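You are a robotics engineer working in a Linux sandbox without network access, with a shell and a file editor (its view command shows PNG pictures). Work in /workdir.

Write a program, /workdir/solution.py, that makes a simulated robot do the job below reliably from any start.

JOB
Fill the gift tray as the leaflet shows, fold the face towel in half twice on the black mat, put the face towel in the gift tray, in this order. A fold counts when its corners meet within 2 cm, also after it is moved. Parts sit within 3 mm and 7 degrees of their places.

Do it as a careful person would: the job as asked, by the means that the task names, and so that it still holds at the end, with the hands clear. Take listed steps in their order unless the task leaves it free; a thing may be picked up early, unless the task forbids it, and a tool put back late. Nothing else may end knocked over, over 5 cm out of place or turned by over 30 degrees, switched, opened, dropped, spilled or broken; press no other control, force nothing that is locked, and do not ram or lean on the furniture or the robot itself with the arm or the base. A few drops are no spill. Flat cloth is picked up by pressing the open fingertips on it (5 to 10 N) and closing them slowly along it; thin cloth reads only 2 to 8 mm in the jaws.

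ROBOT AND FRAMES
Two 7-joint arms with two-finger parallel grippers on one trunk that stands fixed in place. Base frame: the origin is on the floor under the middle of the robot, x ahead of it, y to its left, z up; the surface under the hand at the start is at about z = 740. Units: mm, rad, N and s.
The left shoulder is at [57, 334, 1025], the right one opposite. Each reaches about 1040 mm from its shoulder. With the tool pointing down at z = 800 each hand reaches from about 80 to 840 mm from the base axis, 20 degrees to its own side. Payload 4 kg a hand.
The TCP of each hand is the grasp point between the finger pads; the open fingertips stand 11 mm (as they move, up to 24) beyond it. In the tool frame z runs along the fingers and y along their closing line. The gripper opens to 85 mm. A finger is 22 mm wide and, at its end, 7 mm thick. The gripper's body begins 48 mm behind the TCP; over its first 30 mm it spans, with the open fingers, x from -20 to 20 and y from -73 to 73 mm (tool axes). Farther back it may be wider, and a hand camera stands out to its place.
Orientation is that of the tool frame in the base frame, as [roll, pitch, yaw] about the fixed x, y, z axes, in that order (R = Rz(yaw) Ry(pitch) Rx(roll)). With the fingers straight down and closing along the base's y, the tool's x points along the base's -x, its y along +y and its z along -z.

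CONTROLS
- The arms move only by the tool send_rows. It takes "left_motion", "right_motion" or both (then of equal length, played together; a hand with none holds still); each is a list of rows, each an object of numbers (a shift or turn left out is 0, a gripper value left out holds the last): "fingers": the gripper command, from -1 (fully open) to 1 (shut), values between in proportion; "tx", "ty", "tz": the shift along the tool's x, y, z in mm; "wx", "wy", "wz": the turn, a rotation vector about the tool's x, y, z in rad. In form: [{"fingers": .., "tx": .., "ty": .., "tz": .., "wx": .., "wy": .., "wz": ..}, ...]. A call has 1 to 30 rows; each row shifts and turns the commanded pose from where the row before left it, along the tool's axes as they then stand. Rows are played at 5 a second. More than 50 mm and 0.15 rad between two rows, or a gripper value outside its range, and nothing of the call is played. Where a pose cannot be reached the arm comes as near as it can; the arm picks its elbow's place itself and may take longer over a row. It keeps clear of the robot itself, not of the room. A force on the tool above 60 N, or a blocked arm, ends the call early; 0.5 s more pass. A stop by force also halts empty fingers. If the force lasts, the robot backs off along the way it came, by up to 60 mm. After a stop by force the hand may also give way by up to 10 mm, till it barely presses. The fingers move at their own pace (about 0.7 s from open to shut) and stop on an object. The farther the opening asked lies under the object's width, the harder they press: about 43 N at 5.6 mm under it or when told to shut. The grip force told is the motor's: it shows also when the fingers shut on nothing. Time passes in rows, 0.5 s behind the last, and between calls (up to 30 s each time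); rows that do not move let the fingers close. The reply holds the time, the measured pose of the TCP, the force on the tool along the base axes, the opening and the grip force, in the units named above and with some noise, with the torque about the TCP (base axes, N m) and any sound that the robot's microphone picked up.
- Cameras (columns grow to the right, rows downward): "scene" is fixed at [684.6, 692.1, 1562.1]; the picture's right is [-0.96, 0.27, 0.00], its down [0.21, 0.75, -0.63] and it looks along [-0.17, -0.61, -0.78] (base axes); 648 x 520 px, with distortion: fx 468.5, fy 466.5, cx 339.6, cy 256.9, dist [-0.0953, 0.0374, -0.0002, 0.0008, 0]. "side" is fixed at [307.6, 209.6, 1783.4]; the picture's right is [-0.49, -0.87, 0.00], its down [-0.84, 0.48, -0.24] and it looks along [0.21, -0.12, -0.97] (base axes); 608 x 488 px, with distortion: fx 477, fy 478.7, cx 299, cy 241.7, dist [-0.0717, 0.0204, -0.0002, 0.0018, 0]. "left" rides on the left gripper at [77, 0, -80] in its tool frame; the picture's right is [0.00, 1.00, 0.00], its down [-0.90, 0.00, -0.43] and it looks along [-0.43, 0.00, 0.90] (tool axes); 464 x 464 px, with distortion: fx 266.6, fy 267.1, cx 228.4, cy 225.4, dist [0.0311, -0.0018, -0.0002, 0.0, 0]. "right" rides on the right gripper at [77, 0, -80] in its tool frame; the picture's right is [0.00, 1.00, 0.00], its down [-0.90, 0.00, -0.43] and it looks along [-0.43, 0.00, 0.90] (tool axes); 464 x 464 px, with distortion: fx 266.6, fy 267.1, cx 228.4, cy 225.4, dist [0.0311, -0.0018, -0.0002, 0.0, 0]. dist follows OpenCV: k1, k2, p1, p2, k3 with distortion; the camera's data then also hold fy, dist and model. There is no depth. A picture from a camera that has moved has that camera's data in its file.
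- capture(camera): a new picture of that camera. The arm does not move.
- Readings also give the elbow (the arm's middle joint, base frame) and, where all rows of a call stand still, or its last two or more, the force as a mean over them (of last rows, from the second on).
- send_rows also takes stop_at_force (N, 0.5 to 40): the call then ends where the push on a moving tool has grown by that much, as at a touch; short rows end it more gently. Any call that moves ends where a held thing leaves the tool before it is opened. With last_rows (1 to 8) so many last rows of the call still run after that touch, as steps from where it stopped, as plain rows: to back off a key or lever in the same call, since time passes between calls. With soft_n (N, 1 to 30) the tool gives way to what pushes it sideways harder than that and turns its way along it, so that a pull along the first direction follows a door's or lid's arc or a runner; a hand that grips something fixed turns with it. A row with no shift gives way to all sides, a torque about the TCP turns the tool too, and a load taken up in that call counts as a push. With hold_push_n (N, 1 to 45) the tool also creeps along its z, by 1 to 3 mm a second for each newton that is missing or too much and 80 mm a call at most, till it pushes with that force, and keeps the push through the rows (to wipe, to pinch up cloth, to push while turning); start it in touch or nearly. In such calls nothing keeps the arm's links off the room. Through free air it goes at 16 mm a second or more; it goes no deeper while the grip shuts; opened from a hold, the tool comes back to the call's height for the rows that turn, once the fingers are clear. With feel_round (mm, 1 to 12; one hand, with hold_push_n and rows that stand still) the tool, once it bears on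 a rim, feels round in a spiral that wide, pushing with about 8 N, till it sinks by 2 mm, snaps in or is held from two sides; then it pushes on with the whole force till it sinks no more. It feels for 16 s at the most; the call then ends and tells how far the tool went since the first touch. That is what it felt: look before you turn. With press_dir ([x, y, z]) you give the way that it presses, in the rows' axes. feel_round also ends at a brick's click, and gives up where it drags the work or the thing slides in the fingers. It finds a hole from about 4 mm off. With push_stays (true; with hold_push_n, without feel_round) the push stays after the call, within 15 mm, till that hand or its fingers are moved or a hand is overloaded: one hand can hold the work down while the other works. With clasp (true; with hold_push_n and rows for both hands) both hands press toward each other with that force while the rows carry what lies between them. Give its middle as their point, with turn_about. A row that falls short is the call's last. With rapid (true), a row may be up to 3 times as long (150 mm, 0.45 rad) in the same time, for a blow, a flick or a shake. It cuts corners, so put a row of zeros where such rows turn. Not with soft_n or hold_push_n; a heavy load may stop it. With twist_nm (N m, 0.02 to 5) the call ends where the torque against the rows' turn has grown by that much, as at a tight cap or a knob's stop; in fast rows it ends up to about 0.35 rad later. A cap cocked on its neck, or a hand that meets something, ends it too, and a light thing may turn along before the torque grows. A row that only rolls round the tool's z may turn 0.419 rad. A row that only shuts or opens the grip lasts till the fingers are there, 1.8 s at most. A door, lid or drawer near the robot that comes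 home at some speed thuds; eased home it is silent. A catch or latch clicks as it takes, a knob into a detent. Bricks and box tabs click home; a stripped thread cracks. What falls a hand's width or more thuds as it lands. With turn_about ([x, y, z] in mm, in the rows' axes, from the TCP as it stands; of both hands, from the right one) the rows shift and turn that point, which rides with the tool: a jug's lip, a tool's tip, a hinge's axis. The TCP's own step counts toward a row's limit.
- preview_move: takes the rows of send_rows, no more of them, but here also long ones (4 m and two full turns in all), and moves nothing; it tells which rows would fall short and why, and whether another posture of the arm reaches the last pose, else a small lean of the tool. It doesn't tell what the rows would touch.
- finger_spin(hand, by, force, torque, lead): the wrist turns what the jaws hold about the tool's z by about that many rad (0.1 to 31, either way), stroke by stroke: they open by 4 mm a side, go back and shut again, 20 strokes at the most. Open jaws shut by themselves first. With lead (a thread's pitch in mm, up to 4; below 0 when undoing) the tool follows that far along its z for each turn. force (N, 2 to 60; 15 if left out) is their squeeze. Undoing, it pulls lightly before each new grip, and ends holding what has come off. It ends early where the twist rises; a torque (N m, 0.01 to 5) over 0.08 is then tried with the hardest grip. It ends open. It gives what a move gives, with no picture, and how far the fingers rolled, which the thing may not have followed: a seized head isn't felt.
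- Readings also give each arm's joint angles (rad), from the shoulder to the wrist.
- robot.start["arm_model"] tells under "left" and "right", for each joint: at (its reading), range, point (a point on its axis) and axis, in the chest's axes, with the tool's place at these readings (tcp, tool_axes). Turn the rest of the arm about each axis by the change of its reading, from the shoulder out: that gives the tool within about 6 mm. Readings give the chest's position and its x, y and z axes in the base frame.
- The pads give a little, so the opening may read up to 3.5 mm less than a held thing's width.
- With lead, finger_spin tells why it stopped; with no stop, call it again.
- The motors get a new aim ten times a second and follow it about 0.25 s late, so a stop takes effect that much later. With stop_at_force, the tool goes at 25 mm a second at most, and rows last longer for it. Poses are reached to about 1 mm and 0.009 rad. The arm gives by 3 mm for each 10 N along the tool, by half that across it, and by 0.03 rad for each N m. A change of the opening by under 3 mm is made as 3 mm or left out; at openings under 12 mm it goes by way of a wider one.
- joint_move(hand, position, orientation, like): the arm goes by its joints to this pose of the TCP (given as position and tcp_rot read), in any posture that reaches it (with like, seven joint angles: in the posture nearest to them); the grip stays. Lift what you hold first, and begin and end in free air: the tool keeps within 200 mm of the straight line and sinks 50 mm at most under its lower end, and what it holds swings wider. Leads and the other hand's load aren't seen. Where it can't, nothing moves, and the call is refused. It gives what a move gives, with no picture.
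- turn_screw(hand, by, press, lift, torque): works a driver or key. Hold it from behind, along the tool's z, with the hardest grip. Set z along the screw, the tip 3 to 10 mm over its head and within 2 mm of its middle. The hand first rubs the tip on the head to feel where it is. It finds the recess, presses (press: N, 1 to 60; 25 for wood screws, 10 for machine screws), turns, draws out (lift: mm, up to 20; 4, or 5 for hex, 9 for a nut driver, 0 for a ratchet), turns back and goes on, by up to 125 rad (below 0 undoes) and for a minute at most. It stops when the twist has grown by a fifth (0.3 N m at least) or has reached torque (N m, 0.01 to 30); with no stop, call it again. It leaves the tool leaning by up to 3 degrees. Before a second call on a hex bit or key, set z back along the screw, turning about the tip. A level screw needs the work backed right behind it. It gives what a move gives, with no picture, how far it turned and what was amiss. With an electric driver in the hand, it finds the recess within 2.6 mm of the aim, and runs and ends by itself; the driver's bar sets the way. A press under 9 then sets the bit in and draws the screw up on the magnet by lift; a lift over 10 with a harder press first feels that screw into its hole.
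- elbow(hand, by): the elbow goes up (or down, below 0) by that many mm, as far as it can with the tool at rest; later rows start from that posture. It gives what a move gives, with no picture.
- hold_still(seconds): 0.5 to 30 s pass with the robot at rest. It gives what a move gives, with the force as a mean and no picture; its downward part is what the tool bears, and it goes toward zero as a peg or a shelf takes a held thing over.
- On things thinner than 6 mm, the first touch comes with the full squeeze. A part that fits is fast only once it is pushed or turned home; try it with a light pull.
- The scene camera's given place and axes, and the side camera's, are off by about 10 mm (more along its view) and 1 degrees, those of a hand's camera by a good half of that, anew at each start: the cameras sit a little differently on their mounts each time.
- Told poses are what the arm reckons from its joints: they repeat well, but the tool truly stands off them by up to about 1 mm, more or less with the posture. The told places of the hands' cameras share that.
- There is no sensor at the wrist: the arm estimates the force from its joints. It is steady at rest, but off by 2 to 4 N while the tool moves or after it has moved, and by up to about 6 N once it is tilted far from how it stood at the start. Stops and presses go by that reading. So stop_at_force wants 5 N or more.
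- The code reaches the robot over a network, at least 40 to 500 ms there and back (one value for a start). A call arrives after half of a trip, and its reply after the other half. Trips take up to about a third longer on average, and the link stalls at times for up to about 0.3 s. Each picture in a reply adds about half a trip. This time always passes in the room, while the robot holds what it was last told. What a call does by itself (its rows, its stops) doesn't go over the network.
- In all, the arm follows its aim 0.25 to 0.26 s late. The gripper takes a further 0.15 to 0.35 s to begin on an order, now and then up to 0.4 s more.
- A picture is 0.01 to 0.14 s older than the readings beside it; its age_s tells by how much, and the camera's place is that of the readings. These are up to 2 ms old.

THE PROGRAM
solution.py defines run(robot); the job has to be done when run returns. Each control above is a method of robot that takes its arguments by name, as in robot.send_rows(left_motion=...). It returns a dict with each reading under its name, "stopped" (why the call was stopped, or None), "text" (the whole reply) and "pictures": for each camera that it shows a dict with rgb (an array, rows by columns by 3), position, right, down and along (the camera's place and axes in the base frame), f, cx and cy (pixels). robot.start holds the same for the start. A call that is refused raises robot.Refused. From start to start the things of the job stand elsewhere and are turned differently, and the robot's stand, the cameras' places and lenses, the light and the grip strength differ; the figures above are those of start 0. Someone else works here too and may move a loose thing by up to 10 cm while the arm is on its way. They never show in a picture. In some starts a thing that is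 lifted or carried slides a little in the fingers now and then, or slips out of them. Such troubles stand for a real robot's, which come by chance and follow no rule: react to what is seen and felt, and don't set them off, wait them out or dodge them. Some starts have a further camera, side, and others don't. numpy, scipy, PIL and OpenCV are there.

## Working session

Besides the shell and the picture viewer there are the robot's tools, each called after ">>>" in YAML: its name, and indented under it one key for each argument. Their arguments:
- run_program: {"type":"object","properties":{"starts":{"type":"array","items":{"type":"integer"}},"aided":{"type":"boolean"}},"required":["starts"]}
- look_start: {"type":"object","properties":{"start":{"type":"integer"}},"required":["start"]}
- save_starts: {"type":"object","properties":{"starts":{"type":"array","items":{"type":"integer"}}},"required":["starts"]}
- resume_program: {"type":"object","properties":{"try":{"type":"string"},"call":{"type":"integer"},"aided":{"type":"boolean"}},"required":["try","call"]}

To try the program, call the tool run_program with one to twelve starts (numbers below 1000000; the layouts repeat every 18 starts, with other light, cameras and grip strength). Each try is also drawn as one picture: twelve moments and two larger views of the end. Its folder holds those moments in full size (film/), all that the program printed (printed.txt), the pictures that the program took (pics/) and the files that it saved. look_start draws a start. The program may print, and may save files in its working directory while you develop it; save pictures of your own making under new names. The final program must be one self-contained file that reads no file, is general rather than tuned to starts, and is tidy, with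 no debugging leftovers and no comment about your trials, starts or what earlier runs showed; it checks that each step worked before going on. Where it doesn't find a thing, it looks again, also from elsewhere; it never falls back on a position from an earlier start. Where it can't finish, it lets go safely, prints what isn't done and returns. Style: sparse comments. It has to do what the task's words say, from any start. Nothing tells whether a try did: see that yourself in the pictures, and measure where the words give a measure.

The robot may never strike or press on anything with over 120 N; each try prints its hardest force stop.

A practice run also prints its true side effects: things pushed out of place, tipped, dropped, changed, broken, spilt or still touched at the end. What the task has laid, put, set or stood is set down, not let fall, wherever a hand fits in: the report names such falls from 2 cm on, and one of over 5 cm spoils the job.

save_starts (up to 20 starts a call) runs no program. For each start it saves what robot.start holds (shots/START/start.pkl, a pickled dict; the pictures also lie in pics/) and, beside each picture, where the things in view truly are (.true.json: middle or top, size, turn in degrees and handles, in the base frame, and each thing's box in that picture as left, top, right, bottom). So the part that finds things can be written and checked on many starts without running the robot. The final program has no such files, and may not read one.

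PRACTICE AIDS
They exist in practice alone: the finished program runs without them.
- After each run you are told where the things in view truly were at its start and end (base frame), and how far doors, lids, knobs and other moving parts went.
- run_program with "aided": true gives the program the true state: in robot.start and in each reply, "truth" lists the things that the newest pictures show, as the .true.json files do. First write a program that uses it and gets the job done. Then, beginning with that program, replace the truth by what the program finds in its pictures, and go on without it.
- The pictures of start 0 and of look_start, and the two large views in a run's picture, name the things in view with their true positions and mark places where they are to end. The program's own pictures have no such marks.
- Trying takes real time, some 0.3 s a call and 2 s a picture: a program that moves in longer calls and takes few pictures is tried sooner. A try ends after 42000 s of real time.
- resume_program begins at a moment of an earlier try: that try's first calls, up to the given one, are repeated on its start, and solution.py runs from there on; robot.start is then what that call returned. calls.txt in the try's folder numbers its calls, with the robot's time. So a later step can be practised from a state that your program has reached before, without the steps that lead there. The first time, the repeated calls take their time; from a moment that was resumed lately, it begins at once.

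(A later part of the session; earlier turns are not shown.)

```bash
cd /workdir && ls && ls src dev runs && wc -l src/*.py && cat src/a_head.py src/b_view.py
```

```text
dev
pics
runs
shots
solution.py
src
start0
view
dev:
base.py
debug.py
exp.py
lab.py
mk.sh
sheet.py
summ.py
t_col.py
t_crop.py
t_find.py
t_lay.py
t_mat.py
t_spot.py
t_tray.py
vis.py
x_drop.py

runs:
002_start4
003_start4
004_start4
004_start9
005_start1
005_start4
005_start8
005_start9
006_start0
006_start11
006_start13
006_start16
006_start2
006_start7
007_start0
007_start11
007_start2
007_start7
008_start1
008_start12
008_start3
008_start4
008_start8
008_start9

src:
a_head.py
b_view.py
c_things.py
d_hands.py
e_room.py
f_fill.py
g_cloth.py
h_towel.py
z_run.py
  127 src/a_head.py
  206 src/b_view.py
  238 src/c_things.py
  153 src/d_hands.py
  237 src/e_room.py
  317 src/f_fill.py
   70 src/g_cloth.py
  182 src/h_towel.py
   11 src/z_run.py
 1541 total
"""Fill the gift tray, fold the face towel twice on the mat and lay it in the tray.

Lengths are in mm and angles in rad, in the base frame unless a comment says otherwise.
"""
from copy import copy
from dataclasses import dataclass, replace
from itertools import combinations, product

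import cv2
import numpy as np
from scipy.ndimage import gaussian_filter1d, maximum_filter1d
from scipy.optimize import least_squares
from scipy.spatial.transform import Rotation

PI = np.pi
SIDES = ("left", "right")
SIGN = {"left": 1, "right": -1}
OTHER = {"left": "right", "right": "left"}

TABLE_Z = 740.0
MAT_Z = 742.0
MAT_SIZE = (340.0, 430.0)

# Tray frame: origin in the middle of its top, x towards the pockets.
TRAY_SIZE = (305.5, 192.0)
TRAY_HEIGHT = 30.0
BAY_X, BAY_SIZE = -31.8, (230.0, 181.7)
BAY_DEPTH = 25.0
POCKET_X, POCKET_DEPTH = 117.8, 17.5


class Trouble(Exception):
    """A step that could not be done."""


# ---------------------------------------------------------------- geometry

def unit(v):
    v = np.asarray(v, float)
    return v / (np.linalg.norm(v, axis=-1, keepdims=True) + 1e-12)


def norm(v):
    return np.linalg.norm(v, axis=-1)


def heading(angle):
    return np.stack([np.cos(angle), np.sin(angle)], -1)


def angle_of(v):
    return np.arctan2(v[..., 1], v[..., 0])


def across(v):
    return np.stack([-v[..., 1], v[..., 0]], -1)


def wrap(angle, period=2 * PI):
    return (angle + period / 2) % period - period / 2


def pose(xy, z, yaw=0.0, tilt=(0.0, 0.0)):
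    """Place, yaw about the vertical, then a tilt that swings the lower end towards `tilt`."""
    return np.array([xy[0], xy[1], z, yaw, tilt[0], tilt[1]], float)


def turn_of(q):
    return (Rotation.from_rotvec([q[5], -q[4], 0]) * Rotation.from_rotvec([0, 0, q[3]])).as_matrix()


def pose_of(place, turn, near_yaw=0.0):
    tilt = -unit(turn[:2, 2]) * np.arccos(np.clip(turn[2, 2], -1, 1))
    x_axis = Rotation.from_rotvec([-tilt[1], tilt[0], 0]).apply(turn[:, 0])
    return np.r_[place, near_yaw + wrap(angle_of(x_axis) - near_yaw), tilt]


def to_base(q, points):
    return np.asarray(points, float) @ turn_of(q).T + q[:3]


def to_local(q, points):
    return (np.asarray(points, float) - q[:3]) @ turn_of(q)


def carried(q, hand, new_hand):
    """The pose of a held thing after the hand has moved."""
    turn = turn_of(new_hand) @ turn_of(hand).T
    return pose_of(new_hand[:3] + turn @ (q[:3] - hand[:3]), turn @ turn_of(q))


def raised(q, by):
    return q + [0, 0, by, 0, 0, 0]


def at_height(q, z):
    return raised(q, z - q[2])


def flat(xy, z=0.0):
    xy = np.asarray(xy, float)
    return np.concatenate([xy, np.broadcast_to(z, xy.shape[:-1])[..., None]], -1)


def rectangle(size, centre=(0, 0), step=6.0, inset=3.0):
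    """Points along a rectangle's sides, with their outward normals."""
    points, normals = [], []
    for axis, side in product((0, 1), (1, -1)):
        half = size[1 - axis] / 2 - inset
        normal = np.eye(2)[axis] * side
        along = np.linspace(-half, half, max(3, int(2 * half / step)))
        points.append(centre + normal * size[axis] / 2 + np.outer(along, across(normal)))
        normals.append(np.tile(normal, (len(along), 1)))
    return np.vstack(points), np.vstack(normals)


def circle(diameter, centre=(0, 0), count=28):
    normals = heading(np.arange(count) * 2 * PI / count)
    return centre + normals * diameter / 2, normals


def box_gap(q, size, xy):
    """Distance of points outside a level rectangle; below 0 inside."""
    ahead = heading(q[3])
    offset = np.asarray(xy, float) - q[:2]
    over = np.abs(np.stack([offset @ ahead, offset @ across(ahead)], -1)) - np.divide(size, 2)
    return norm(np.maximum(over, 0)) + np.minimum(over.max(-1), 0)


# ---------------------------------------------------------------- pictures

def band(x, low, high, soft):
    return np.clip(np.minimum(x - low, high - x) / soft + 0.5, 0, 1)


def sample(image, uv):
    uv = np.asarray(uv, np.float32)
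    grid = uv if uv.ndim == 3 else uv.reshape(1, -1, 2)
    found = cv2.remap(image, grid, None, cv2.INTER_LINEAR, borderMode=cv2.BORDER_CONSTANT)
    return found.reshape(uv.shape[:-1] + image.shape[2:])


class View:
    """A hand camera's picture. `mount` is that camera's shift and turn from its told place."""

    def __init__(self, picture, mount, opening=85.0):
        self.mount = mount
        self.told_eye = np.array(picture["position"], float)
        self.told_axes = np.array([picture["right"], picture["down"], picture["along"]], float)
        self.lens = np.array([[picture["f"], 0, picture["cx"]],
                              [0, picture.get("fy", picture["f"]), picture["cy"]], [0, 0, 1.0]])
        self.dist = np.array(picture.get("dist", np.zeros(5)), float)
        raw = cv2.GaussianBlur(picture["rgb"].astype(np.float32) / 255, (0, 0), 0.6)
        self.clear = self.past_fingers(raw.shape[:2], opening)
        self.rgb = self.balanced(raw)
        self.hue, self.sat, self.val = cv2.split(cv2.cvtColor(self.rgb, cv2.COLOR_RGB2HSV))
        self.tints = {}

    def past_fingers(self, shape, opening):
        """1 where the gripper does not block the view."""
        inner = opening / 250
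        finger = np.array([[inner - 0.05, 0.2], [inner, 0.13], [inner + 0.16, 0.13], [inner + 0.45, 0.4],
                           [2, 0.4], [2, 2], [0, 2], [0, 0.66], [inner - 0.05, 0.66], [inner - 0.02, 0.45],
                           [inner - 0.05, 0.33]])
        clear = np.zeros(shape, np.float32)
        clear[2:-2, 2:-2] = 1
        for side in (1, -1):
            corners = finger * [side, 1] * np.diag(self.lens)[:2] + self.lens[:2, 2]
            cv2.fillPoly(clear, [corners.astype(np.int32)], 0)
        return clear

    def balanced(self, raw):
        """The picture with the grey of the table and mat made neutral."""
        gain = np.ones(3, np.float32)
        pixels = raw[::3, ::3][self.clear[::3, ::3] > 0]
        pixels = pixels[(pixels.max(1) < 0.97) & (pixels.max(1) > 0.15)]
        for limit in (0.2, 0.1):
            tinted = pixels * gain
            grey = pixels[np.ptp(tinted, axis=1) < limit * tinted.max(1)]
            if len(grey) > 300:
                gain = np.median(grey.mean(1, keepdims=True) / grey, axis=0)
        return raw * gain

    @property
    def eye(self):
        return self.told_eye + self.mount[:3] @ self.told_axes

    @property
    def axes(self):
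        return Rotation.from_rotvec(self.mount[3:]).as_matrix() @ self.told_axes

    def project(self, points):
        seen = (np.asarray(points, float) - self.eye) @ self.axes.T
        x, y = np.moveaxis(np.clip(seen[..., :2] / np.maximum(seen[..., 2:], 1e-3), -1.6, 1.6), -1, 0)
        k1, k2, p1, p2, k3 = self.dist
        r2 = x * x + y * y
        gain = 1 + r2 * (k1 + r2 * (k2 + r2 * k3))
        bent = np.stack([x * gain + 2 * p1 * x * y + p2 * (r2 + 2 * x * x),
                         y * gain + 2 * p2 * x * y + p1 * (r2 + 2 * y * y)], -1)
        return bent * np.diag(self.lens)[:2] + self.lens[:2, 2]

    def on_plane(self, uv, z):
        ideal = cv2.undistortPoints(np.asarray(uv, float).reshape(-1, 1, 2), self.lens, self.dist)[:, 0]
        rays = flat(ideal, 1.0) @ self.axes
        return self.eye + rays * (z - self.eye[2]) / np.minimum(rays[:, 2:], -0.05)

    def sees(self, points):
        return sample(self.clear, self.project(points)) > 0.99

    def without(self, bodies):
        """This view with what lies behind the hulls of some point sets left out."""
        view = copy(self)
        view.clear = self.clear.copy()
        for points in bodies:
            hull = cv2.convexHull(np.round(self.project(points)).astype(np.int32))
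            cv2.fillConvexPoly(view.clear, hull, 0)
            cv2.polylines(view.clear, [hull], True, 0, 3)
        return view

    def tint(self, low, high, sat, val=0.12):
        """0 to 1: how well each pixel lies in a range of hues, in degrees."""
        key = (low, high, sat, val)
        if key not in self.tints:
            hue = (self.hue - low + 30) % 360 - 30
            self.tints[key] = band(hue, 0, high - low, 4) * band(self.sat, sat, 9, 0.1) * band(self.val, val, 9, 0.06)
        return self.tints[key]


class Grid:
    """A plan of the table."""

    def __init__(self, low, high, cell):
        self.low, self.cell = np.array(low, float), cell
        xs, ys = (np.arange(a, b, cell) for a, b in zip(low, high))
        self.xy = np.stack(np.meshgrid(xs, ys), -1)

    def plan(self, views, image_of, z):
        """Mean of the views' images on the plane at z, and where any of them sees it."""
        total = count = 0
        for view in views:
            uv = view.project(flat(self.xy, z))
            seen = sample(view.clear, uv) > 0.99
            total, count = total + sample(image_of(view), uv) * seen, count + seen
        return (total / np.maximum(count, 1)).astype(np.float32), count > 0

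    def cells(self, xy):
        return (np.asarray(xy, float) - self.low) / self.cell


def find_rectangle(grid, likeness, size, yaws):
    """Best (score, place, yaw) of a rectangle that is like the thing inside and unlike it round about."""
    span = np.arange(-(n := int(np.hypot(*size) / 2 / grid.cell) + 6), n + 1) * grid.cell
    offsets = np.stack(np.meshgrid(span, span), -1)
    best = (-np.inf, None, None)
    for yaw in yaws:
        gap = box_gap(pose((0, 0), 0, yaw), size, offsets)
        inside, rim, ring = gap < 0, (gap < 0) & (gap > -25), (gap > 3) & (gap < 25)
        kernel = (inside / inside.sum() + rim / rim.sum() - ring / ring.sum()) / 3
        score = cv2.filter2D(likeness, -1, kernel.astype(np.float32), borderType=cv2.BORDER_CONSTANT)
        at = np.unravel_index(score.argmax(), score.shape)
        if score[at] > best[0]:
            best = (float(score[at]), grid.xy[at], yaw)
    return best


def find_edges(view, image, points, tangents, outward, reach):
    """Where `image` rises most in the outward direction near each outline point.

    Returns the places in the picture, the normals there and the strength of each edge.
    """
    uv = view.project(points)
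    normal = unit(across(view.project(points + tangents) - uv))
    normal *= np.sign(np.sum(normal * (view.project(points + outward) - uv), 1))[:, None]
    steps = np.arange(-reach - 1.5, reach + 1.6, 0.5)
    line = uv[:, None] + normal[:, None] * steps[:, None]
    profile = sum(sample(image, line + side * across(normal)[:, None]) for side in (-1, 0, 1)) / 3
    rise = profile[:, 4:] - profile[:, :-4]
    rise = norm(rise) if rise.ndim == 3 else rise
    index = np.argmax(rise[:, 1:-1] * (1 - 0.4 * (steps[3:-3] / reach) ** 2), 1) + 1
    before, peak, after = (rise[np.arange(len(uv)), index + k] for k in (-1, 0, 1))
    shift = np.clip((after - before) / np.maximum(2 * (2 * peak - before - after), 1e-6), -1, 1)
    usable = (sample(view.clear, line).min(1) > 0.99) & (peak >= np.maximum(before, after))
    return uv + normal * (steps[index + 2] + shift / 2)[:, None], normal, peak * usable


def fit_outline(views, outline, start, spread, reaches, mount_spread=None):
    """Move a thing's pose until its outline lies on the pictures' edges.

    outline(view, pose) yields (image, points, tangents, outward), the vectors in the thing's frame.
    With mount_spread the camera's mount is fitted too. Returns the pose and the share of the
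    visible outline that lies on an edge.
    """
    mount = views[0].mount
    free = 6 if mount_spread is None else 12
    prior = np.r_[start, mount][:free]
    scale = np.r_[spread, () if mount_spread is None else mount_spread]
    state, visible = np.zeros(free), 0

    def apply(x):
        values = prior + x * scale
        if free > 6:
            mount[:] = values[6:]
        return values[:6]

    def misses(x):
        q = apply(x)
        return np.concatenate([np.sum((view.project(to_base(q, points)) - edge) * normal, 1)
                               for view, points, edge, normal, _ in matches])

    for reach in reaches:
        q, matches, visible = apply(state), [], 0
        turn = turn_of(q)
        for view in views:
            for image, points, tangents, outward in outline(view, q):
                if not len(points):
                    continue
                placed = to_base(q, points)
                edge, normal, strength = find_edges(view, image, placed, tangents @ turn.T,
                                                    outward @ turn.T, reach)
                found = strength > 0.025
                visible += view.sees(placed).sum()
                matches.append((view, points[found], edge[found], normal[found], strength[found]))
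        if sum(len(match[1]) for match in matches) < 12:
            return apply(np.zeros(free)), 0.0
        weight = np.sqrt(np.minimum(np.concatenate([match[4] for match in matches]) / 0.1, 1))
        soft = reach / 4

        def cost(x):
            miss = misses(x) / soft
            return np.r_[weight * soft * np.sign(miss) * np.sqrt(np.log1p(miss ** 2)), x * 0.7]

        state = least_squares(cost, state, method="lm", max_nfev=8 * free).x
    return apply(state), float(np.sum(np.abs(misses(state)) < 1.2) / max(visible, 1))
```

```bash
cd /workdir && cat src/c_things.py src/d_hands.py
```

```text
# ---------------------------------------------------------------- things

@dataclass(frozen=True)
class Part:
    """A gift. Its frame has the origin in the middle of its foot and z along its height."""
    name: str
    profile: tuple      # (height, radius) from foot to top
    tint: tuple         # hue from, hue to, least saturation
    coloured: tuple     # heights between which it has that tint
    faint: float        # how much of the tint shows below them
    hold_from: float    # height of the fingertips on it
    pocket_y: float
    pocket: tuple       # diameter, or length and width
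    box: tuple = None   # length and width, if it is not round

    @property
    def height(self):
        return self.profile[-1][0]

    @property
    def radius(self):
        return max(r for _, r in self.profile)

    def gap(self, q, points):
        """Distance of points from its surface."""
        local = to_local(q, points)
        if self.box:
            side = box_gap(np.zeros(6), self.box, local[..., :2])
        else:
            side = norm(local[..., :2]) - self.radius
        ends = np.abs(local[..., 2] - self.height / 2) - self.height / 2
        return np.hypot(np.maximum(side, 0), np.maximum(ends, 0)) + np.minimum(np.maximum(side, ends), 0)

    def section(self, z):
        if self.box:
            return rectangle(self.box, step=7, inset=2)
        return circle(2 * np.interp(z, *np.transpose(self.profile)), count=20)

    def hull(self, q):
        return to_base(q, np.vstack([flat(self.section(z)[0], z) for z, _ in self.profile]))

    def middle(self, q):
        return to_base(q, (0, 0, self.height / 2))

    def resting(self, q, xy, floor):
        """q moved so that the part's middle is over xy and it touches the floor."""
        return q + np.r_[xy - self.middle(q)[:2], floor - self.hull(q)[:, 2].min(), 0, 0, 0]

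    def stances(self, tilts):
        """Poses at the origin for each way in which it can be turned with one of these tilts."""
        for tilt in tilts:
            if self.box:
                period = {0: PI, PI / 2: PI / 2}.get(tilt, 2 * PI)
                yaws = np.arange(0, period, PI / 8) if tilt <= PI / 2 else []
            else:
                yaws = np.arange(0, 2 * PI, PI / 8) if 0 < tilt < PI else [0.0]
            for yaw in yaws:
                yield pose((0, 0), 0, yaw, tilt * across(heading(yaw)))

    def skin(self):
        """Points of its surface, their normals, and how much of its tint they have."""
        points, normals = [], []
        for z in np.arange(3, self.height, 5.5):
            xy, normal = self.section(z)
            points.append(flat(xy, z))
            normals.append(flat(normal))
        for (z, up), share in product(((0, -1), (self.height, 1)), (0.25, 0.5, 0.7, 0.88)):
            xy = self.section(z)[0] * share
            points.append(flat(xy, z))
            normals.append(flat(xy * 0, up))
        points = np.vstack(points)
        tinted = np.where(points[:, 2] < self.coloured[0], self.faint, points[:, 2] <= self.coloured[1])
        return points, np.vstack(normals), tinted

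    def silhouette(self, view, q):
        """Points, tangents and outward directions of its contour in a view."""
        eye = to_local(q, view.eye)
        up = np.array([0.0, 0.0, 1.0])
        pieces, rings = [], []
        for z, radius in self.profile:
            xy, normal = rectangle(self.box, step=4, inset=0.5) if self.box else circle(2 * radius, count=36)
            rings.append(flat(xy, z))
            pieces.append((rings[-1], flat(across(normal)), flat(normal)))
        for (z0, r0), (z1, r1) in zip(self.profile, self.profile[1:]):
            share = np.linspace(0.1, 0.9, int((z1 - z0) / 3) + 1)[:, None]
            if self.box:
                feet = [np.multiply(self.box, signs) / 2 for signs in product((1, -1), repeat=2)]
            else:
                graze = np.arccos(min(r0 / max(norm(eye[:2]), 1e-3), 1))
                feet = [r0 * heading(angle_of(eye) + side * graze) for side in (1, -1)]
            for foot in feet:
                low, high = np.r_[foot, z0], np.r_[foot * r1 / r0, z1]
                line = low + share * (high - low)
                pieces.append((line, line * 0 + unit(high - low), line * 0 + flat(unit(foot))))
        points, tangents, outward = (np.vstack(column) for column in zip(*pieces))
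        outward = outward + 0.3 * up * np.sign(points[:, 2:] - self.height / 2)
        outward = unit(np.cross(tangents, points - eye)) * np.sign(
            np.sum(np.cross(tangents, points - eye) * outward, 1))[:, None]
        filled = np.zeros(4 * np.array(view.val.shape), np.uint8)
        for pair in zip(rings, rings[1:]):
            corners = np.round(4 * view.project(to_base(q, np.vstack(pair)))).astype(np.int32)
            cv2.fillConvexPoly(filled, cv2.convexHull(corners), 1)
        free = sample(filled, 4 * view.project(to_base(q, points + 0.7 * outward))) == 0
        return points[free], tangents[free], outward[free]


PARTS = (
    Part("face cream jar", ((0, 21), (32, 21), (33, 21.5), (43, 21.4)), (255, 320, 0.15), (32, 44), 0,
         25, 66.7, (42.8,)),
    Part("lip balm", ((0, 8.9), (66.3, 8.9)), (335, 373, 0.25), (48, 67), 0.3, 33, 22.4, (18.7,)),
    Part("wrapped soap", ((0, 25), (50, 25)), (85, 155, 0.12), (0, 50), 0, 27, -8.45, (51.1, 21.6), box=(50, 20)),
    Part("roll-on perfume", ((0, 11), (56, 11), (57, 10.6), (79.5, 10.6)), (214, 250, 0.22), (44, 56), 0.2,
         38, -39.8, (22.8,)),
    Part("serum bottle", ((0, 14), (49, 14), (57, 9), (70, 8.7), (71, 5.5), (86, 5)), (8, 44, 0.45), (42, 70), 0.1,
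         28, -74.65, (28.8,)),
)


def match_scores(views, part, q, shifts):
    """How well the part's colour fits at q moved by each of the shifts; NaN where no view shows it."""
    points, normals, coloured = part.skin()
    turn = turn_of(q)
    total, weights = np.zeros(len(shifts)), np.zeros(len(shifts))
    for view in views:
        placed = to_base(q, points)
        facing = np.maximum(np.sum(normals @ turn.T * unit(view.eye - placed), 1) - 0.1, 0)
        shown = facing > 0
        if not view.sees(placed[shown]).any():
            continue
        rim, _, outward = part.silhouette(view, q)
        around = to_base(q, rim + 4.5 * outward)[::2]
        uv = view.project(np.vstack([placed[shown], around]) + flat(shifts)[:, None])
        tint, clear = sample(view.tint(*part.tint), uv), sample(view.clear, uv)
        count, inner = shown.sum(), facing[shown] * coloured[shown]
        bare = facing[shown] * (coloured[shown] == 0)
        mean = [np.sum(tint[:, span] * clear[:, span] * w, 1) / (np.sum(clear[:, span] * w, 1) + least)
                for span, w, least in ((np.s_[:count], inner, 1), (np.s_[:count], bare, 10), (np.s_[count:], 1, 1))]
        weight = band(clear[:, :count].mean(1), 0.7, 9, 0.4) * inner.sum() ** 2 / norm(view.eye - q[:3])
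        total += weight * (mean[0] - 0.4 * mean[1] - 1.2 * mean[2])
        weights += weight
    return np.where(weights > 0, total / np.maximum(weights, 1e-9), np.nan)


def best_shift(views, part, q, reach, step):
    steps = np.arange(-reach, reach + 0.1, step)
    shifts = np.array(list(product(steps, steps)))
    scores = np.nan_to_num(match_scores(views, part, q, shifts), nan=-1)
    return scores.max(), q + np.r_[shifts[scores.argmax()], 0, 0, 0, 0]


def blob_places(views, part):
    """Rough places of the patches of a part's colour that are about its size."""
    places = []
    for view in views:
        mask = ((view.tint(*part.tint) > 0.5) & (view.clear > 0)).astype(np.uint8)
        _, _, stats, centres = cv2.connectedComponentsWithStats(
            cv2.morphologyEx(mask, cv2.MORPH_CLOSE, np.ones((3, 3))))
        for area, centre in zip(stats[1:, cv2.CC_STAT_AREA], centres[1:]):
            place = view.on_plane(centre, TABLE_Z + np.mean(part.coloured))[0]
            size = area * ((place - view.eye) @ view.axes[2] / view.lens[0, 0]) ** 2
            if area > 8 and 0.06 < size / (2 * part.radius * part.height) < 2.2:
                places.append((size, place[:2]))
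    kept = []
    for _, xy in sorted(places, key=lambda item: -item[0]):
        if all(norm(xy - other) > 12 for other in kept):
            kept.append(xy)
    return kept


def is_upright(q):
    return norm(q[4:]) < 0.2


def fit_part(views, part, q, spread=None):
    """The pose refined by the part's edges, and the share of them that is seen."""
    def outline(view, at):
        yield (view.rgb, *part.silhouette(view, at))

    if spread is None:
        spread = (5, 5, 0.01, 0.2, 1e-4, 1e-4) if is_upright(q) else (5, 5, 4, 0.15, 0.15, 0.15)
    return fit_outline(views, outline, q, np.multiply(spread, (1, 1, 1, 1 if part.box else 1e-4, 1, 1)), (4, 2.5, 2))


def find_mat(views):
    grid = Grid((150, -450), (950, 550), 5)
    val, seen = grid.plan(views, lambda view: view.val / np.percentile(view.val[view.clear > 0], 85), MAT_Z)
    sat, _ = grid.plan(views, lambda view: view.sat, MAT_Z)
    likeness = np.clip((0.6 - val) / 0.12, -1, 1) * seen * (sat < 0.25)
    score, xy, yaw = find_rectangle(grid, likeness.astype(np.float32), MAT_SIZE, np.arange(-0.3, 0.31, 0.05))
    return pose(xy, MAT_Z, yaw) if score > 0.4 else None


def mat_outline(view, q):
    points, normals = rectangle(MAT_SIZE, step=8)
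    bare = np.max([sample(view.sat, view.project(to_base(q, flat(points + normals * out)))) for out in (-12, 12)], 0)
    points, normals = points[bare < 0.2], normals[bare < 0.2]
    yield view.val, flat(points), flat(across(normals)), flat(normals)


def tray_top(mat, tray):
    """The height of the tray's top, which is a little more where it stands partly on the mat."""
    rim = to_base(tray, flat(rectangle(TRAY_SIZE, step=20)[0]))[:, :2]
    return TABLE_Z + TRAY_HEIGHT + 1.5 * (box_gap(mat, MAT_SIZE, rim) < 0).any()


def tray_outline(filled):
    """The tray's edges for fit_outline, without the pockets of the parts in `filled`."""
    def outline(view, q):
        eye = to_local(q, view.eye)[:2]
        shapes = []
        for size, centre, image in ((TRAY_SIZE, (0, 0), view.rgb), (BAY_SIZE, (BAY_X, 0), view.val)):
            points, normals = rectangle(size, centre, step=10)
            far = np.sum((points - eye) * normals, 1) > 10
            shapes.append((image, points[far], normals[far]))
        for part in PARTS:
            centre = (POCKET_X, part.pocket_y)
            if part not in filled:
                shapes.append((view.val, *(rectangle(part.pocket, centre, step=4) if part.box
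                                           else circle(part.pocket[0], centre))))
        for image, points, normals in shapes:
            yield image, flat(points), flat(across(normals)), flat(normals)

    return outline


def find_tray(views, filled):
    grid = Grid((150, -750), (950, 300), 4)
    top = TABLE_Z + TRAY_HEIGHT
    wood, seen = grid.plan(views, lambda view: view.tint(20, 50, 0.2, 0.2) * band(view.sat, -9, 0.62, 0.1), top - 8)
    score, xy, yaw = find_rectangle(grid, ((2 * wood - 1) * seen).astype(np.float32), TRAY_SIZE,
                                    np.arange(0, PI, 0.05))
    if score < 0.5:
        return None
    fits = [fit_outline(views, tray_outline(filled), pose(xy, top + 1, yaw + flip),
                        (10, 10, 3, 0.05, 0.003, 0.003), (8, 5, 3, 2)) for flip in (0, PI)]
    return max(fits, key=lambda fit: fit[1])[0]


# ---------------------------------------------------------------- hands

# A hand's pose has z pointing back along the tool, the jaws closing along y and the camera towards -x.
TOOL_AXES = np.diag([-1.0, 1.0, -1.0])
ROW_KEYS = ("tx", "ty", "tz", "wx", "wy", "wz")
WRIST_LENGTH, REACH = 309.5, 724.0
WRIST_TURN = (-0.05, 5.55)
OPEN = 85.0


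class Slip(Trouble):
    """The held thing has left the fingers."""


def shoulder(side):
    return np.array([60.0, 330.0 * SIGN[side], 1025.0])


def azimuth(side, place):
    return angle_of(np.asarray(place)[:2] - shoulder(side)[:2])


def stretch(side, q):
    return norm(to_base(q, (0, 0, WRIST_LENGTH)) - shoulder(side))


def leaned(side, q):
    """The pose, leaned outwards as far as it takes to reach it."""
    q = np.array(q, float)
    while stretch(side, q) > REACH and norm(q[4:]) < 1.1:
        q[4:] += 0.01 * heading(azimuth(side, q))
    return q


def wrist_yaws(side, place, yaw, period=2 * PI):
    """The yaws equal to this one that the wrist can take up at that place."""
    low, high = WRIST_TURN
    start = azimuth(side, place)
    return start + SIGN[side] * np.arange((SIGN[side] * (yaw - start) - low) % period + low, high, period)


def nearest_yaw(side, place, yaw):
    start = azimuth(side, place)
    return start + SIGN[side] * np.clip(SIGN[side] * (yaw - start), *WRIST_TURN)


def tip_length(opening):
    """How far the fingertips stand beyond the TCP."""
    return np.sqrt(57.15 ** 2 - (opening / 2 - 5) ** 2) - 33.15


def gripper_points(opening):
    half, tip = opening / 2, tip_length(opening)
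    slices = [(-tip, 11, half + 7), (15 - tip, 11, half + 10), (35 - tip, 12, half + 16), (30, 18, half / 2 + 44)]
    points = [(x * a, y * b, z) for z, x, outer in slices for y in (half, outer) for a in (-1, 0, 1) for b in (-1, 1)]
    points += product((-22, 22), (-70, -45, -20, 0, 20, 45, 70), (48, 75))
    points += product((-100, -77, -55), (-22, 0, 22), (58, 100))
    return np.vstack([points] + [flat(circle(width, count=12)[0], z) for width, z in ((100, 85), (110, 130), (170, 180))])


class Hands:
    def __init__(self, robot):
        self.robot, self.readings = robot, robot.start
        self.mount = {side: np.zeros(6) for side in SIDES}

    def read(self, side, name):
        return np.array(self.readings[f"{side}_{name}"], float)

    def width(self, side):
        return float(self.read(side, "grip_width"))

    def holds(self, side):
        return self.width(side) > 1.5 and self.read(side, "grip_force") > 8

    def pose(self, side):
        place = self.read(side, "position")
        turn = Rotation.from_euler("xyz", self.read(side, "tcp_rot")).as_matrix() @ TOOL_AXES
        roll = 2.9 - self.read(side, "joint angles")[6]
        return pose_of(place, turn, azimuth(side, place) + SIGN[side] * roll)

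    def rows(self, side, path, widths):
        rows = []
        for before, after in zip([self.pose(side)] + path, path):
            axes = turn_of(before) @ TOOL_AXES
            turn = Rotation.from_matrix(axes.T @ turn_of(after) @ TOOL_AXES).as_rotvec()
            rows.append(dict(zip(ROW_KEYS, np.r_[(after[:3] - before[:3]) @ axes, turn].tolist())))
        if widths is not None:
            for row, width in zip(rows, np.broadcast_to(widths, len(rows))):
                row["fingers"] = float(np.clip(1 - 2 * width / OPEN, -1, 1))
        return rows

    def play(self, paths, widths=None, **options):
        """Follow lists of poses together. True if a touch ended the move."""
        count = max(map(len, paths.values()))
        rows = {side: self.rows(side, path, (widths or {}).get(side)) for side, path in paths.items()}
        for first in range(0, count, 30):
            motions = {f"{side}_motion": rows[side][first:first + 30] for side in paths}
            self.readings = self.robot.send_rows(**motions, **options)
            log_call(self, paths, min(first + 30, count) - 1, options)  #D
            stopped = self.readings["stopped"]
            if stopped and "left the tool" in stopped:
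                raise Slip("it slipped out of the fingers")
            if stopped and "stop_at_force" in options:
                return True
            if stopped and "feel_round" not in options:
                raise Trouble(stopped)
            for side, path in paths.items():
                miss = norm(self.pose(side)[:3] - path[min(first + 30, count) - 1][:3])
                if miss > 15 and "hold_push_n" not in options:
                    raise Trouble(f"the {side} hand fell short of its aim")
        return False

    def paths(self, goals, step):
        """Straight lines through each hand's poses, which the hands pass at the same times."""
        paths = {side: [self.pose(side)] for side in goals}
        stops = {side: np.reshape(goals[side], (-1, 6)) for side in goals}
        for leg in range(max(map(len, stops.values()))):
            gaps = {side: leaned(side, poses[min(leg, len(poses) - 1)]) - paths[side][-1] for side, poses in stops.items()}
            count = 1 + int(max(max(norm(gap[:3]) / step, (abs(gap[3]) + norm(gap[4:])) / 0.135) for gap in gaps.values()))
            for side, gap in gaps.items():
                paths[side] += list(paths[side][-1] + np.outer(np.arange(1, count + 1) / count, gap))
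        return {side: path[1:] + path[-1:] for side, path in paths.items()}

    def move(self, goals, widths=None, step=42.0, **options):
        return self.play(self.paths(goals, step), widths, **options)

    def travel(self, goals, height, widths=None):
        """Go to each hand's goal, no lower than `height` on the way across."""
        here = {side: self.pose(side) for side in goals}
        legs = [{side: at_height(q, max(q[2], height)) for side, q in ends.items()} for ends in (here, goals)] + [goals]
        if all(q[2] > height - 2 for q in goals.values()):
            del legs[1]
        if all(q[2] > height - 2 for q in here.values()):
            del legs[0]
        self.move({side: [leg[side] for leg in legs] for side in goals}, widths)

    def settle(self, side, goal):
        for _ in range(3):
            miss = goal - self.pose(side)
            if norm(miss[:2]) < 0.4 and abs(miss[2]) < 1.5 and norm(miss[3:]) < 0.008:
                break
            self.move({side: goal - 0.35 * np.clip(miss, -1, 1) * [1, 1, 1, 0, 0, 0]}, step=15)

    def grip(self, widths, count=1, **options):
        ramps = {side: np.linspace(self.width(side), width, count + 1)[1:] for side, width in widths.items()}
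        self.play({side: [self.pose(side)] * count for side in widths}, ramps, **options)

    def look(self, side):
        reply = self.robot.capture(camera=side)
        log_capture(self, side, reply)  #D
        return View(reply["pictures"][side], self.mount[side], self.width(side))
```

```bash
cd /workdir && cat src/e_room.py
```

```text
# ---------------------------------------------------------------- the table

HIGH_Z = 1060.0     # clear of everything on the table
OVER_Z = 915.0      # clear of everything in the work area
# The work area, from the middle of the mat. The leaflet leans back behind it.
AREA_FRONT, AREA_BACK, AREA_LEFT, AREA_RIGHT = -230.0, 205.0, 375.0, -520.0
LEAFLET_LEFT = 220.0
TOWEL_TINT = (39, 68, 0.22, 0.25)


class Table:
    """What is known of the things on the table, and the looking that keeps it up to date."""

    def __init__(self, hands):
        self.hands = hands
        self.mat = self.tray = None
        self.places = {}
        self.filled = []
        self.cloth = np.zeros((0, 2))

    # -- room

    def pocket(self, part):
        """The pose of a part in its pocket."""
        return np.r_[to_base(self.tray, (POCKET_X, part.pocket_y, -POCKET_DEPTH)), self.tray[3:]]

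    def floor_at(self, xy):
        local = to_local(self.tray, flat(xy, self.tray[2]))[..., :2]
        in_bay = box_gap(pose((BAY_X, 0), 0), BAY_SIZE, local) < 0
        return np.where(box_gap(self.tray, TRAY_SIZE, xy) < 0, self.tray[2] - BAY_DEPTH * in_bay,
                        np.where(box_gap(self.mat, MAT_SIZE, xy) < 0, MAT_Z, TABLE_Z))[()]

    def border_gap(self, points, thing=None):
        """Distance of points from what stands round the work area, which widens to take in a thing."""
        x, y, z = np.moveaxis(points - np.r_[self.mat[:2], TABLE_Z], -1, 0)
        back, left = AREA_BACK, AREA_LEFT
        if thing is not None:
            tx, ty = thing[:2] - self.mat[:2]
            left = max(left, ty + 45)
            back = max(back, tx + 25) if ty < LEAFLET_LEFT - 20 else back
        leaflet = np.maximum.reduce([0.9 * (back + 0.48 * z - x), y - LEAFLET_LEFT, z - 275])
        return np.minimum.reduce([leaflet, np.maximum(left - y, z - 160), np.maximum(y - AREA_RIGHT, z - 90)])

    def tray_gap(self, points):
        local = to_local(self.tray, points)
        return np.maximum.reduce([box_gap(np.zeros(6), TRAY_SIZE, local[:, :2]), local[:, 2],
                                  -box_gap(pose((BAY_X, 0), 0), BAY_SIZE, local[:, :2])])

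    def gap(self, points, part=None):
        """Distance of points from everything but the table and that part."""
        gaps = [self.border_gap(points, self.places.get(part)), self.tray_gap(points)]
        gaps += [other.gap(q, points) for other, q in self.places.items() if other is not part]
        if len(self.cloth):
            beside = norm(points[:, None, :2] - self.cloth).min(1)
            gaps.append(np.maximum(beside + 4, points[:, 2] - TABLE_Z - 45))
        return np.min(gaps, 0)

    # -- looking

    def outlook(self, side, xy, z=HIGH_Z, yaw=0.0, back=0.0):
        """A pose to look from, lifted until the hand is clear of what stands round the work area."""
        yaw = nearest_yaw(side, xy, yaw)
        place = np.asarray(xy) - back * heading(yaw)
        q = pose(place, z, nearest_yaw(side, place, yaw))
        while q[2] < HIGH_Z and self.border_gap(to_base(leaned(side, q), gripper_points(OPEN))).min() < 12:
            q = raised(q, 20)
        return q

    def look_from(self, goals, height=OVER_Z):
        self.hands.travel(goals, height)
        return {side: self.hands.look(side) for side in goals}

    def make_room(self, side, *places):
        """Take the other hand away from where this one is to work."""
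        other = OTHER[side]
        least = max(SIGN[other] * place[1] for place in places) + 330
        if SIGN[other] * self.hands.pose(other)[1] < least - 20:
            xy = (min(self.mat[0] - 70, 450), SIGN[other] * max(least, 200))
            self.hands.travel({other: self.outlook(other, xy)}, OVER_Z)

    def survey(self):
        """Find the mat and the tray, and by their edges how the cameras sit on the hands."""
        views = {side: [] for side in SIDES}
        for x, y in ((430, 215), (520, 170), (330, 280), (500, 330)):
            goals = {side: self.outlook(side, (x, y * SIGN[side]), 1130) for side in SIDES}
            for side, view in self.look_from(goals, HIGH_Z).items():
                views[side].append(view)
            self.mat = find_mat(views["left"] + views["right"])
            self.tray = find_tray(views["right"][-1:], self.filled)
            if self.mat is not None and self.tray is not None and self.calibrate():
                return
        raise Trouble("the mat or the tray is not to be seen")

    def calibrate(self):
        views = {side: [] for side in SIDES}
        pockets = to_base(self.tray, (POCKET_X - 40, 0, 0))[:2]
        turns = azimuth("right", pockets) - np.array([0.1, 1.6, 3.1, 4.6])
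        for offset, left_yaw, right_yaw, z in zip(((-60, 230), (60, 200), (0, 200), (150, 230)),
                                                  (0, PI / 2, PI, 0.6), turns, (990, 930, 990, 930)):
            goals = {"left": self.outlook("left", self.mat[:2] + offset, HIGH_Z, left_yaw),
                     "right": self.outlook("right", pockets, z, right_yaw)}
            for side, view in self.look_from(goals).items():
                views[side].append(view)
        mount_spread = (6, 6, 6, 0.012, 0.012, 0.012)
        self.mat, mat_share = fit_outline(views["left"], mat_outline, self.mat, (10, 10, 0.1, 0.05, 1e-4, 1e-4),
                                          (10, 6, 4, 2, 2), mount_spread)
        self.tray, share = fit_outline(views["right"], tray_outline(self.filled),
                                       at_height(self.tray, tray_top(self.mat, self.tray)),
                                       (10, 10, 0.05, 0.05, 0.01, 0.01), (12, 8, 5, 3, 2, 2), mount_spread)
        log("calibrated", self.mat, self.tray, mat_share, share, *self.hands.mount.values())  #D
        if mat_share < 0.6 or share < 0.75:
            self.hands.mount["left"][:] = self.hands.mount["right"][:] = 0
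            return False
        self.spot_parts(views["left"])
        return True

    def follow_tray(self, view, hidden=()):
        """Bring the tray's pose up to date from a view. False if it does not show the tray."""
        def fit(start, spread, reaches):
            parts = [part.hull(carried(self.pocket(part), self.tray, start)) for part in self.filled]
            return fit_outline([view.without([*parts, *hidden])], tray_outline(self.filled), start, spread, reaches)

        tray, share = fit(self.tray, (3, 3, 0.02, 0.02, 2e-4, 2e-4), (5, 3, 2))
        if share < 0.62 and (found := find_tray([view], self.filled)) is not None:
            tray, share = fit(at_height(found, tray_top(self.mat, found)), (3, 3, 0.02, 0.02, 0.005, 0.005), (4, 2, 2))
        log("tray", tray, share, tray_error(tray))  #D
        if share < 0.62:
            return False
        self.tray = tray
        self.places.update({part: self.pocket(part) for part in self.filled})
        return True

    def find_tray_again(self):
        for shift in ((0, 0), (-60, 80), (60, -80)):
            goal = self.outlook("right", self.tray[:2] + shift, 1100, back=40)
            self.make_room("right", goal)
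            if self.follow_tray(self.look_from({"right": goal})["right"]):
                return
        raise Trouble("the tray is not to be seen")

    def refresh(self):
        """Look over the whole work area again."""
        goals = {"left": self.outlook("left", self.mat[:2] + (-70, 190), 1080),
                 "right": self.outlook("right", (self.tray[0] - 50, min(self.tray[1], self.mat[1] - 230)))}
        self.hands.travel(goals, OVER_Z, dict.fromkeys(SIDES, OPEN))
        views = [self.hands.look(side) for side in SIDES]
        if not self.follow_tray(views[1]):
            self.find_tray_again()
        grid = Grid(self.mat[:2] - 330, self.mat[:2] + 330, 6)
        yellow, _ = grid.plan(views, lambda view: view.tint(*TOWEL_TINT), TABLE_Z + 10)
        mask = cv2.morphologyEx((yellow > 0.4).astype(np.uint8), cv2.MORPH_OPEN, np.ones((3, 3)))
        mask[box_gap(self.tray, TRAY_SIZE, grid.xy) < 15] = 0
        self.cloth = grid.xy[::2, ::2][mask[::2, ::2] > 0]
        return views

    # -- parts

    def sightings(self, views, part, tilts):
        """(score, pose) of what looks like the part, the likeliest first."""
        seeds = [xy for xy in blob_places(views, part) if AREA_FRONT - 10 < xy[0] - self.mat[0] < 430
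                 and AREA_RIGHT + 30 < xy[1] - self.mat[1] < 470]
        known = part.middle(self.places[part])[:2] if part in self.places else None
        if known is not None:
            seeds = [known] + sorted(seeds, key=lambda xy: norm(xy - known))
        found = []
        for xy in seeds[:7]:
            score, q = max((best_shift(views, part, part.resting(stance, xy, self.floor_at(xy)), 15, 3)
                            for stance in part.stances(tilts)), key=lambda item: item[0])
            if score > 0.1:
                score = (score + fit_part(views, part, q)[1]) / 2
                found.append((score - (0 if known is None else min(norm(part.middle(q)[:2] - known), 300) / 1500), q))
        return sorted(found, key=lambda item: -item[0])

    def spot_parts(self, views):
        """Note where the loose parts stand."""
        for part in PARTS:
            if part not in self.filled and is_upright(self.places.get(part, np.zeros(6))):
                for score, q in self.sightings(views, part, [0])[:1]:
                    log("spot", part.name, score, q, error(part, q))  #D
                    if score > 0.35:
                        self.places[part] = q

    def views_round(self, side, xy, yaws, z=OVER_Z):
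        goals = [self.outlook(side, xy, z, yaw, back=55) for yaw in yaws]
        self.make_room(side, *goals)
        views = []
        for goal in goals:
            self.hands.travel({side: goal}, OVER_Z, {side: OPEN})
            views.append(self.hands.look(side))
        return views

    def stance_in(self, views, part, xy):
        """(score, pose) of a part near xy that may stand, lie or lean, also on top of something."""
        floor = self.floor_at(xy)
        tries = [best_shift(views, part, part.resting(stance, xy, floor + lift), 24, 4)
                 for stance in part.stances((0, 0.6, 1.1, PI / 2, 2.0, PI)) for lift in (0, 14, 30)]
        tries.sort(key=lambda item: -item[0])
        kept = []
        for _, q in tries:
            if len(kept) < 7 and all(norm(turn_of(q)[:, 2] - turn_of(other)[:, 2]) > 0.6 or
                                     (part.box and abs(wrap(q[3] - other[3], PI)) > 0.5) for other in kept):
                kept.append(q)
        fits = []
        for q in kept:
            for _ in range(2):
                q, share = fit_part(views, part, q, (5, 5, 5, 0.2, 0.2, 0.2))
            fits.append(((best_shift(views, part, q, 0, 1)[0] + 2 * share) / 3, q))
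        log("   stances", *[f"{s:.2f}/{np.rad2deg(norm(q[4:])):.0f}@{np.rad2deg(angle_of(-q[4:])):.0f}" for s, q in fits])  #D
        return max(fits, key=lambda item: item[0])

    def search(self, part):
        """Find a part that may have been moved or have fallen over, looking from more and more places."""
        views, tried = self.refresh(), []
        rounds = [[], [("left", (40, 190), PI / 2), ("right", (20, -200), -PI / 2)],
                  [("left", (-20, 210), PI), ("right", (-20, -180), -PI)],
                  [("left", (170, 280), 0.3), ("right", (120, -120), 0.0)]]
        for looks in rounds:
            if looks:
                goals = {side: self.outlook(side, self.mat[:2] + offset, HIGH_Z, yaw) for side, offset, yaw in looks}
                views += self.look_from(goals).values()
            for score, q in self.sightings(views, part, (0, PI / 2))[:3]:
                xy = part.middle(q)[:2]
                if score < 0.15 or any(norm(xy - other) < 25 for other in tried):
                    continue
                tried.append(xy)
                side = min(SIDES, key=lambda side: norm(xy - shoulder(side)[:2]))
                yaws = azimuth(side, xy) + SIGN[side] * np.array([0.1, 1.9, 3.9])
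                score, q = self.stance_in(self.views_round(side, xy, yaws), part, xy)
                log("search", part.name, xy, score, q, error(part, q))  #D
                if score > 0.45:
                    xy = part.middle(q)[:2]
                    standing = is_upright(q) and abs(q[2] - self.floor_at(xy)) < 5
                    self.places[part] = pose(xy, self.floor_at(xy), q[3]) if standing else q
                    return
        raise Trouble("it is not to be seen")
```

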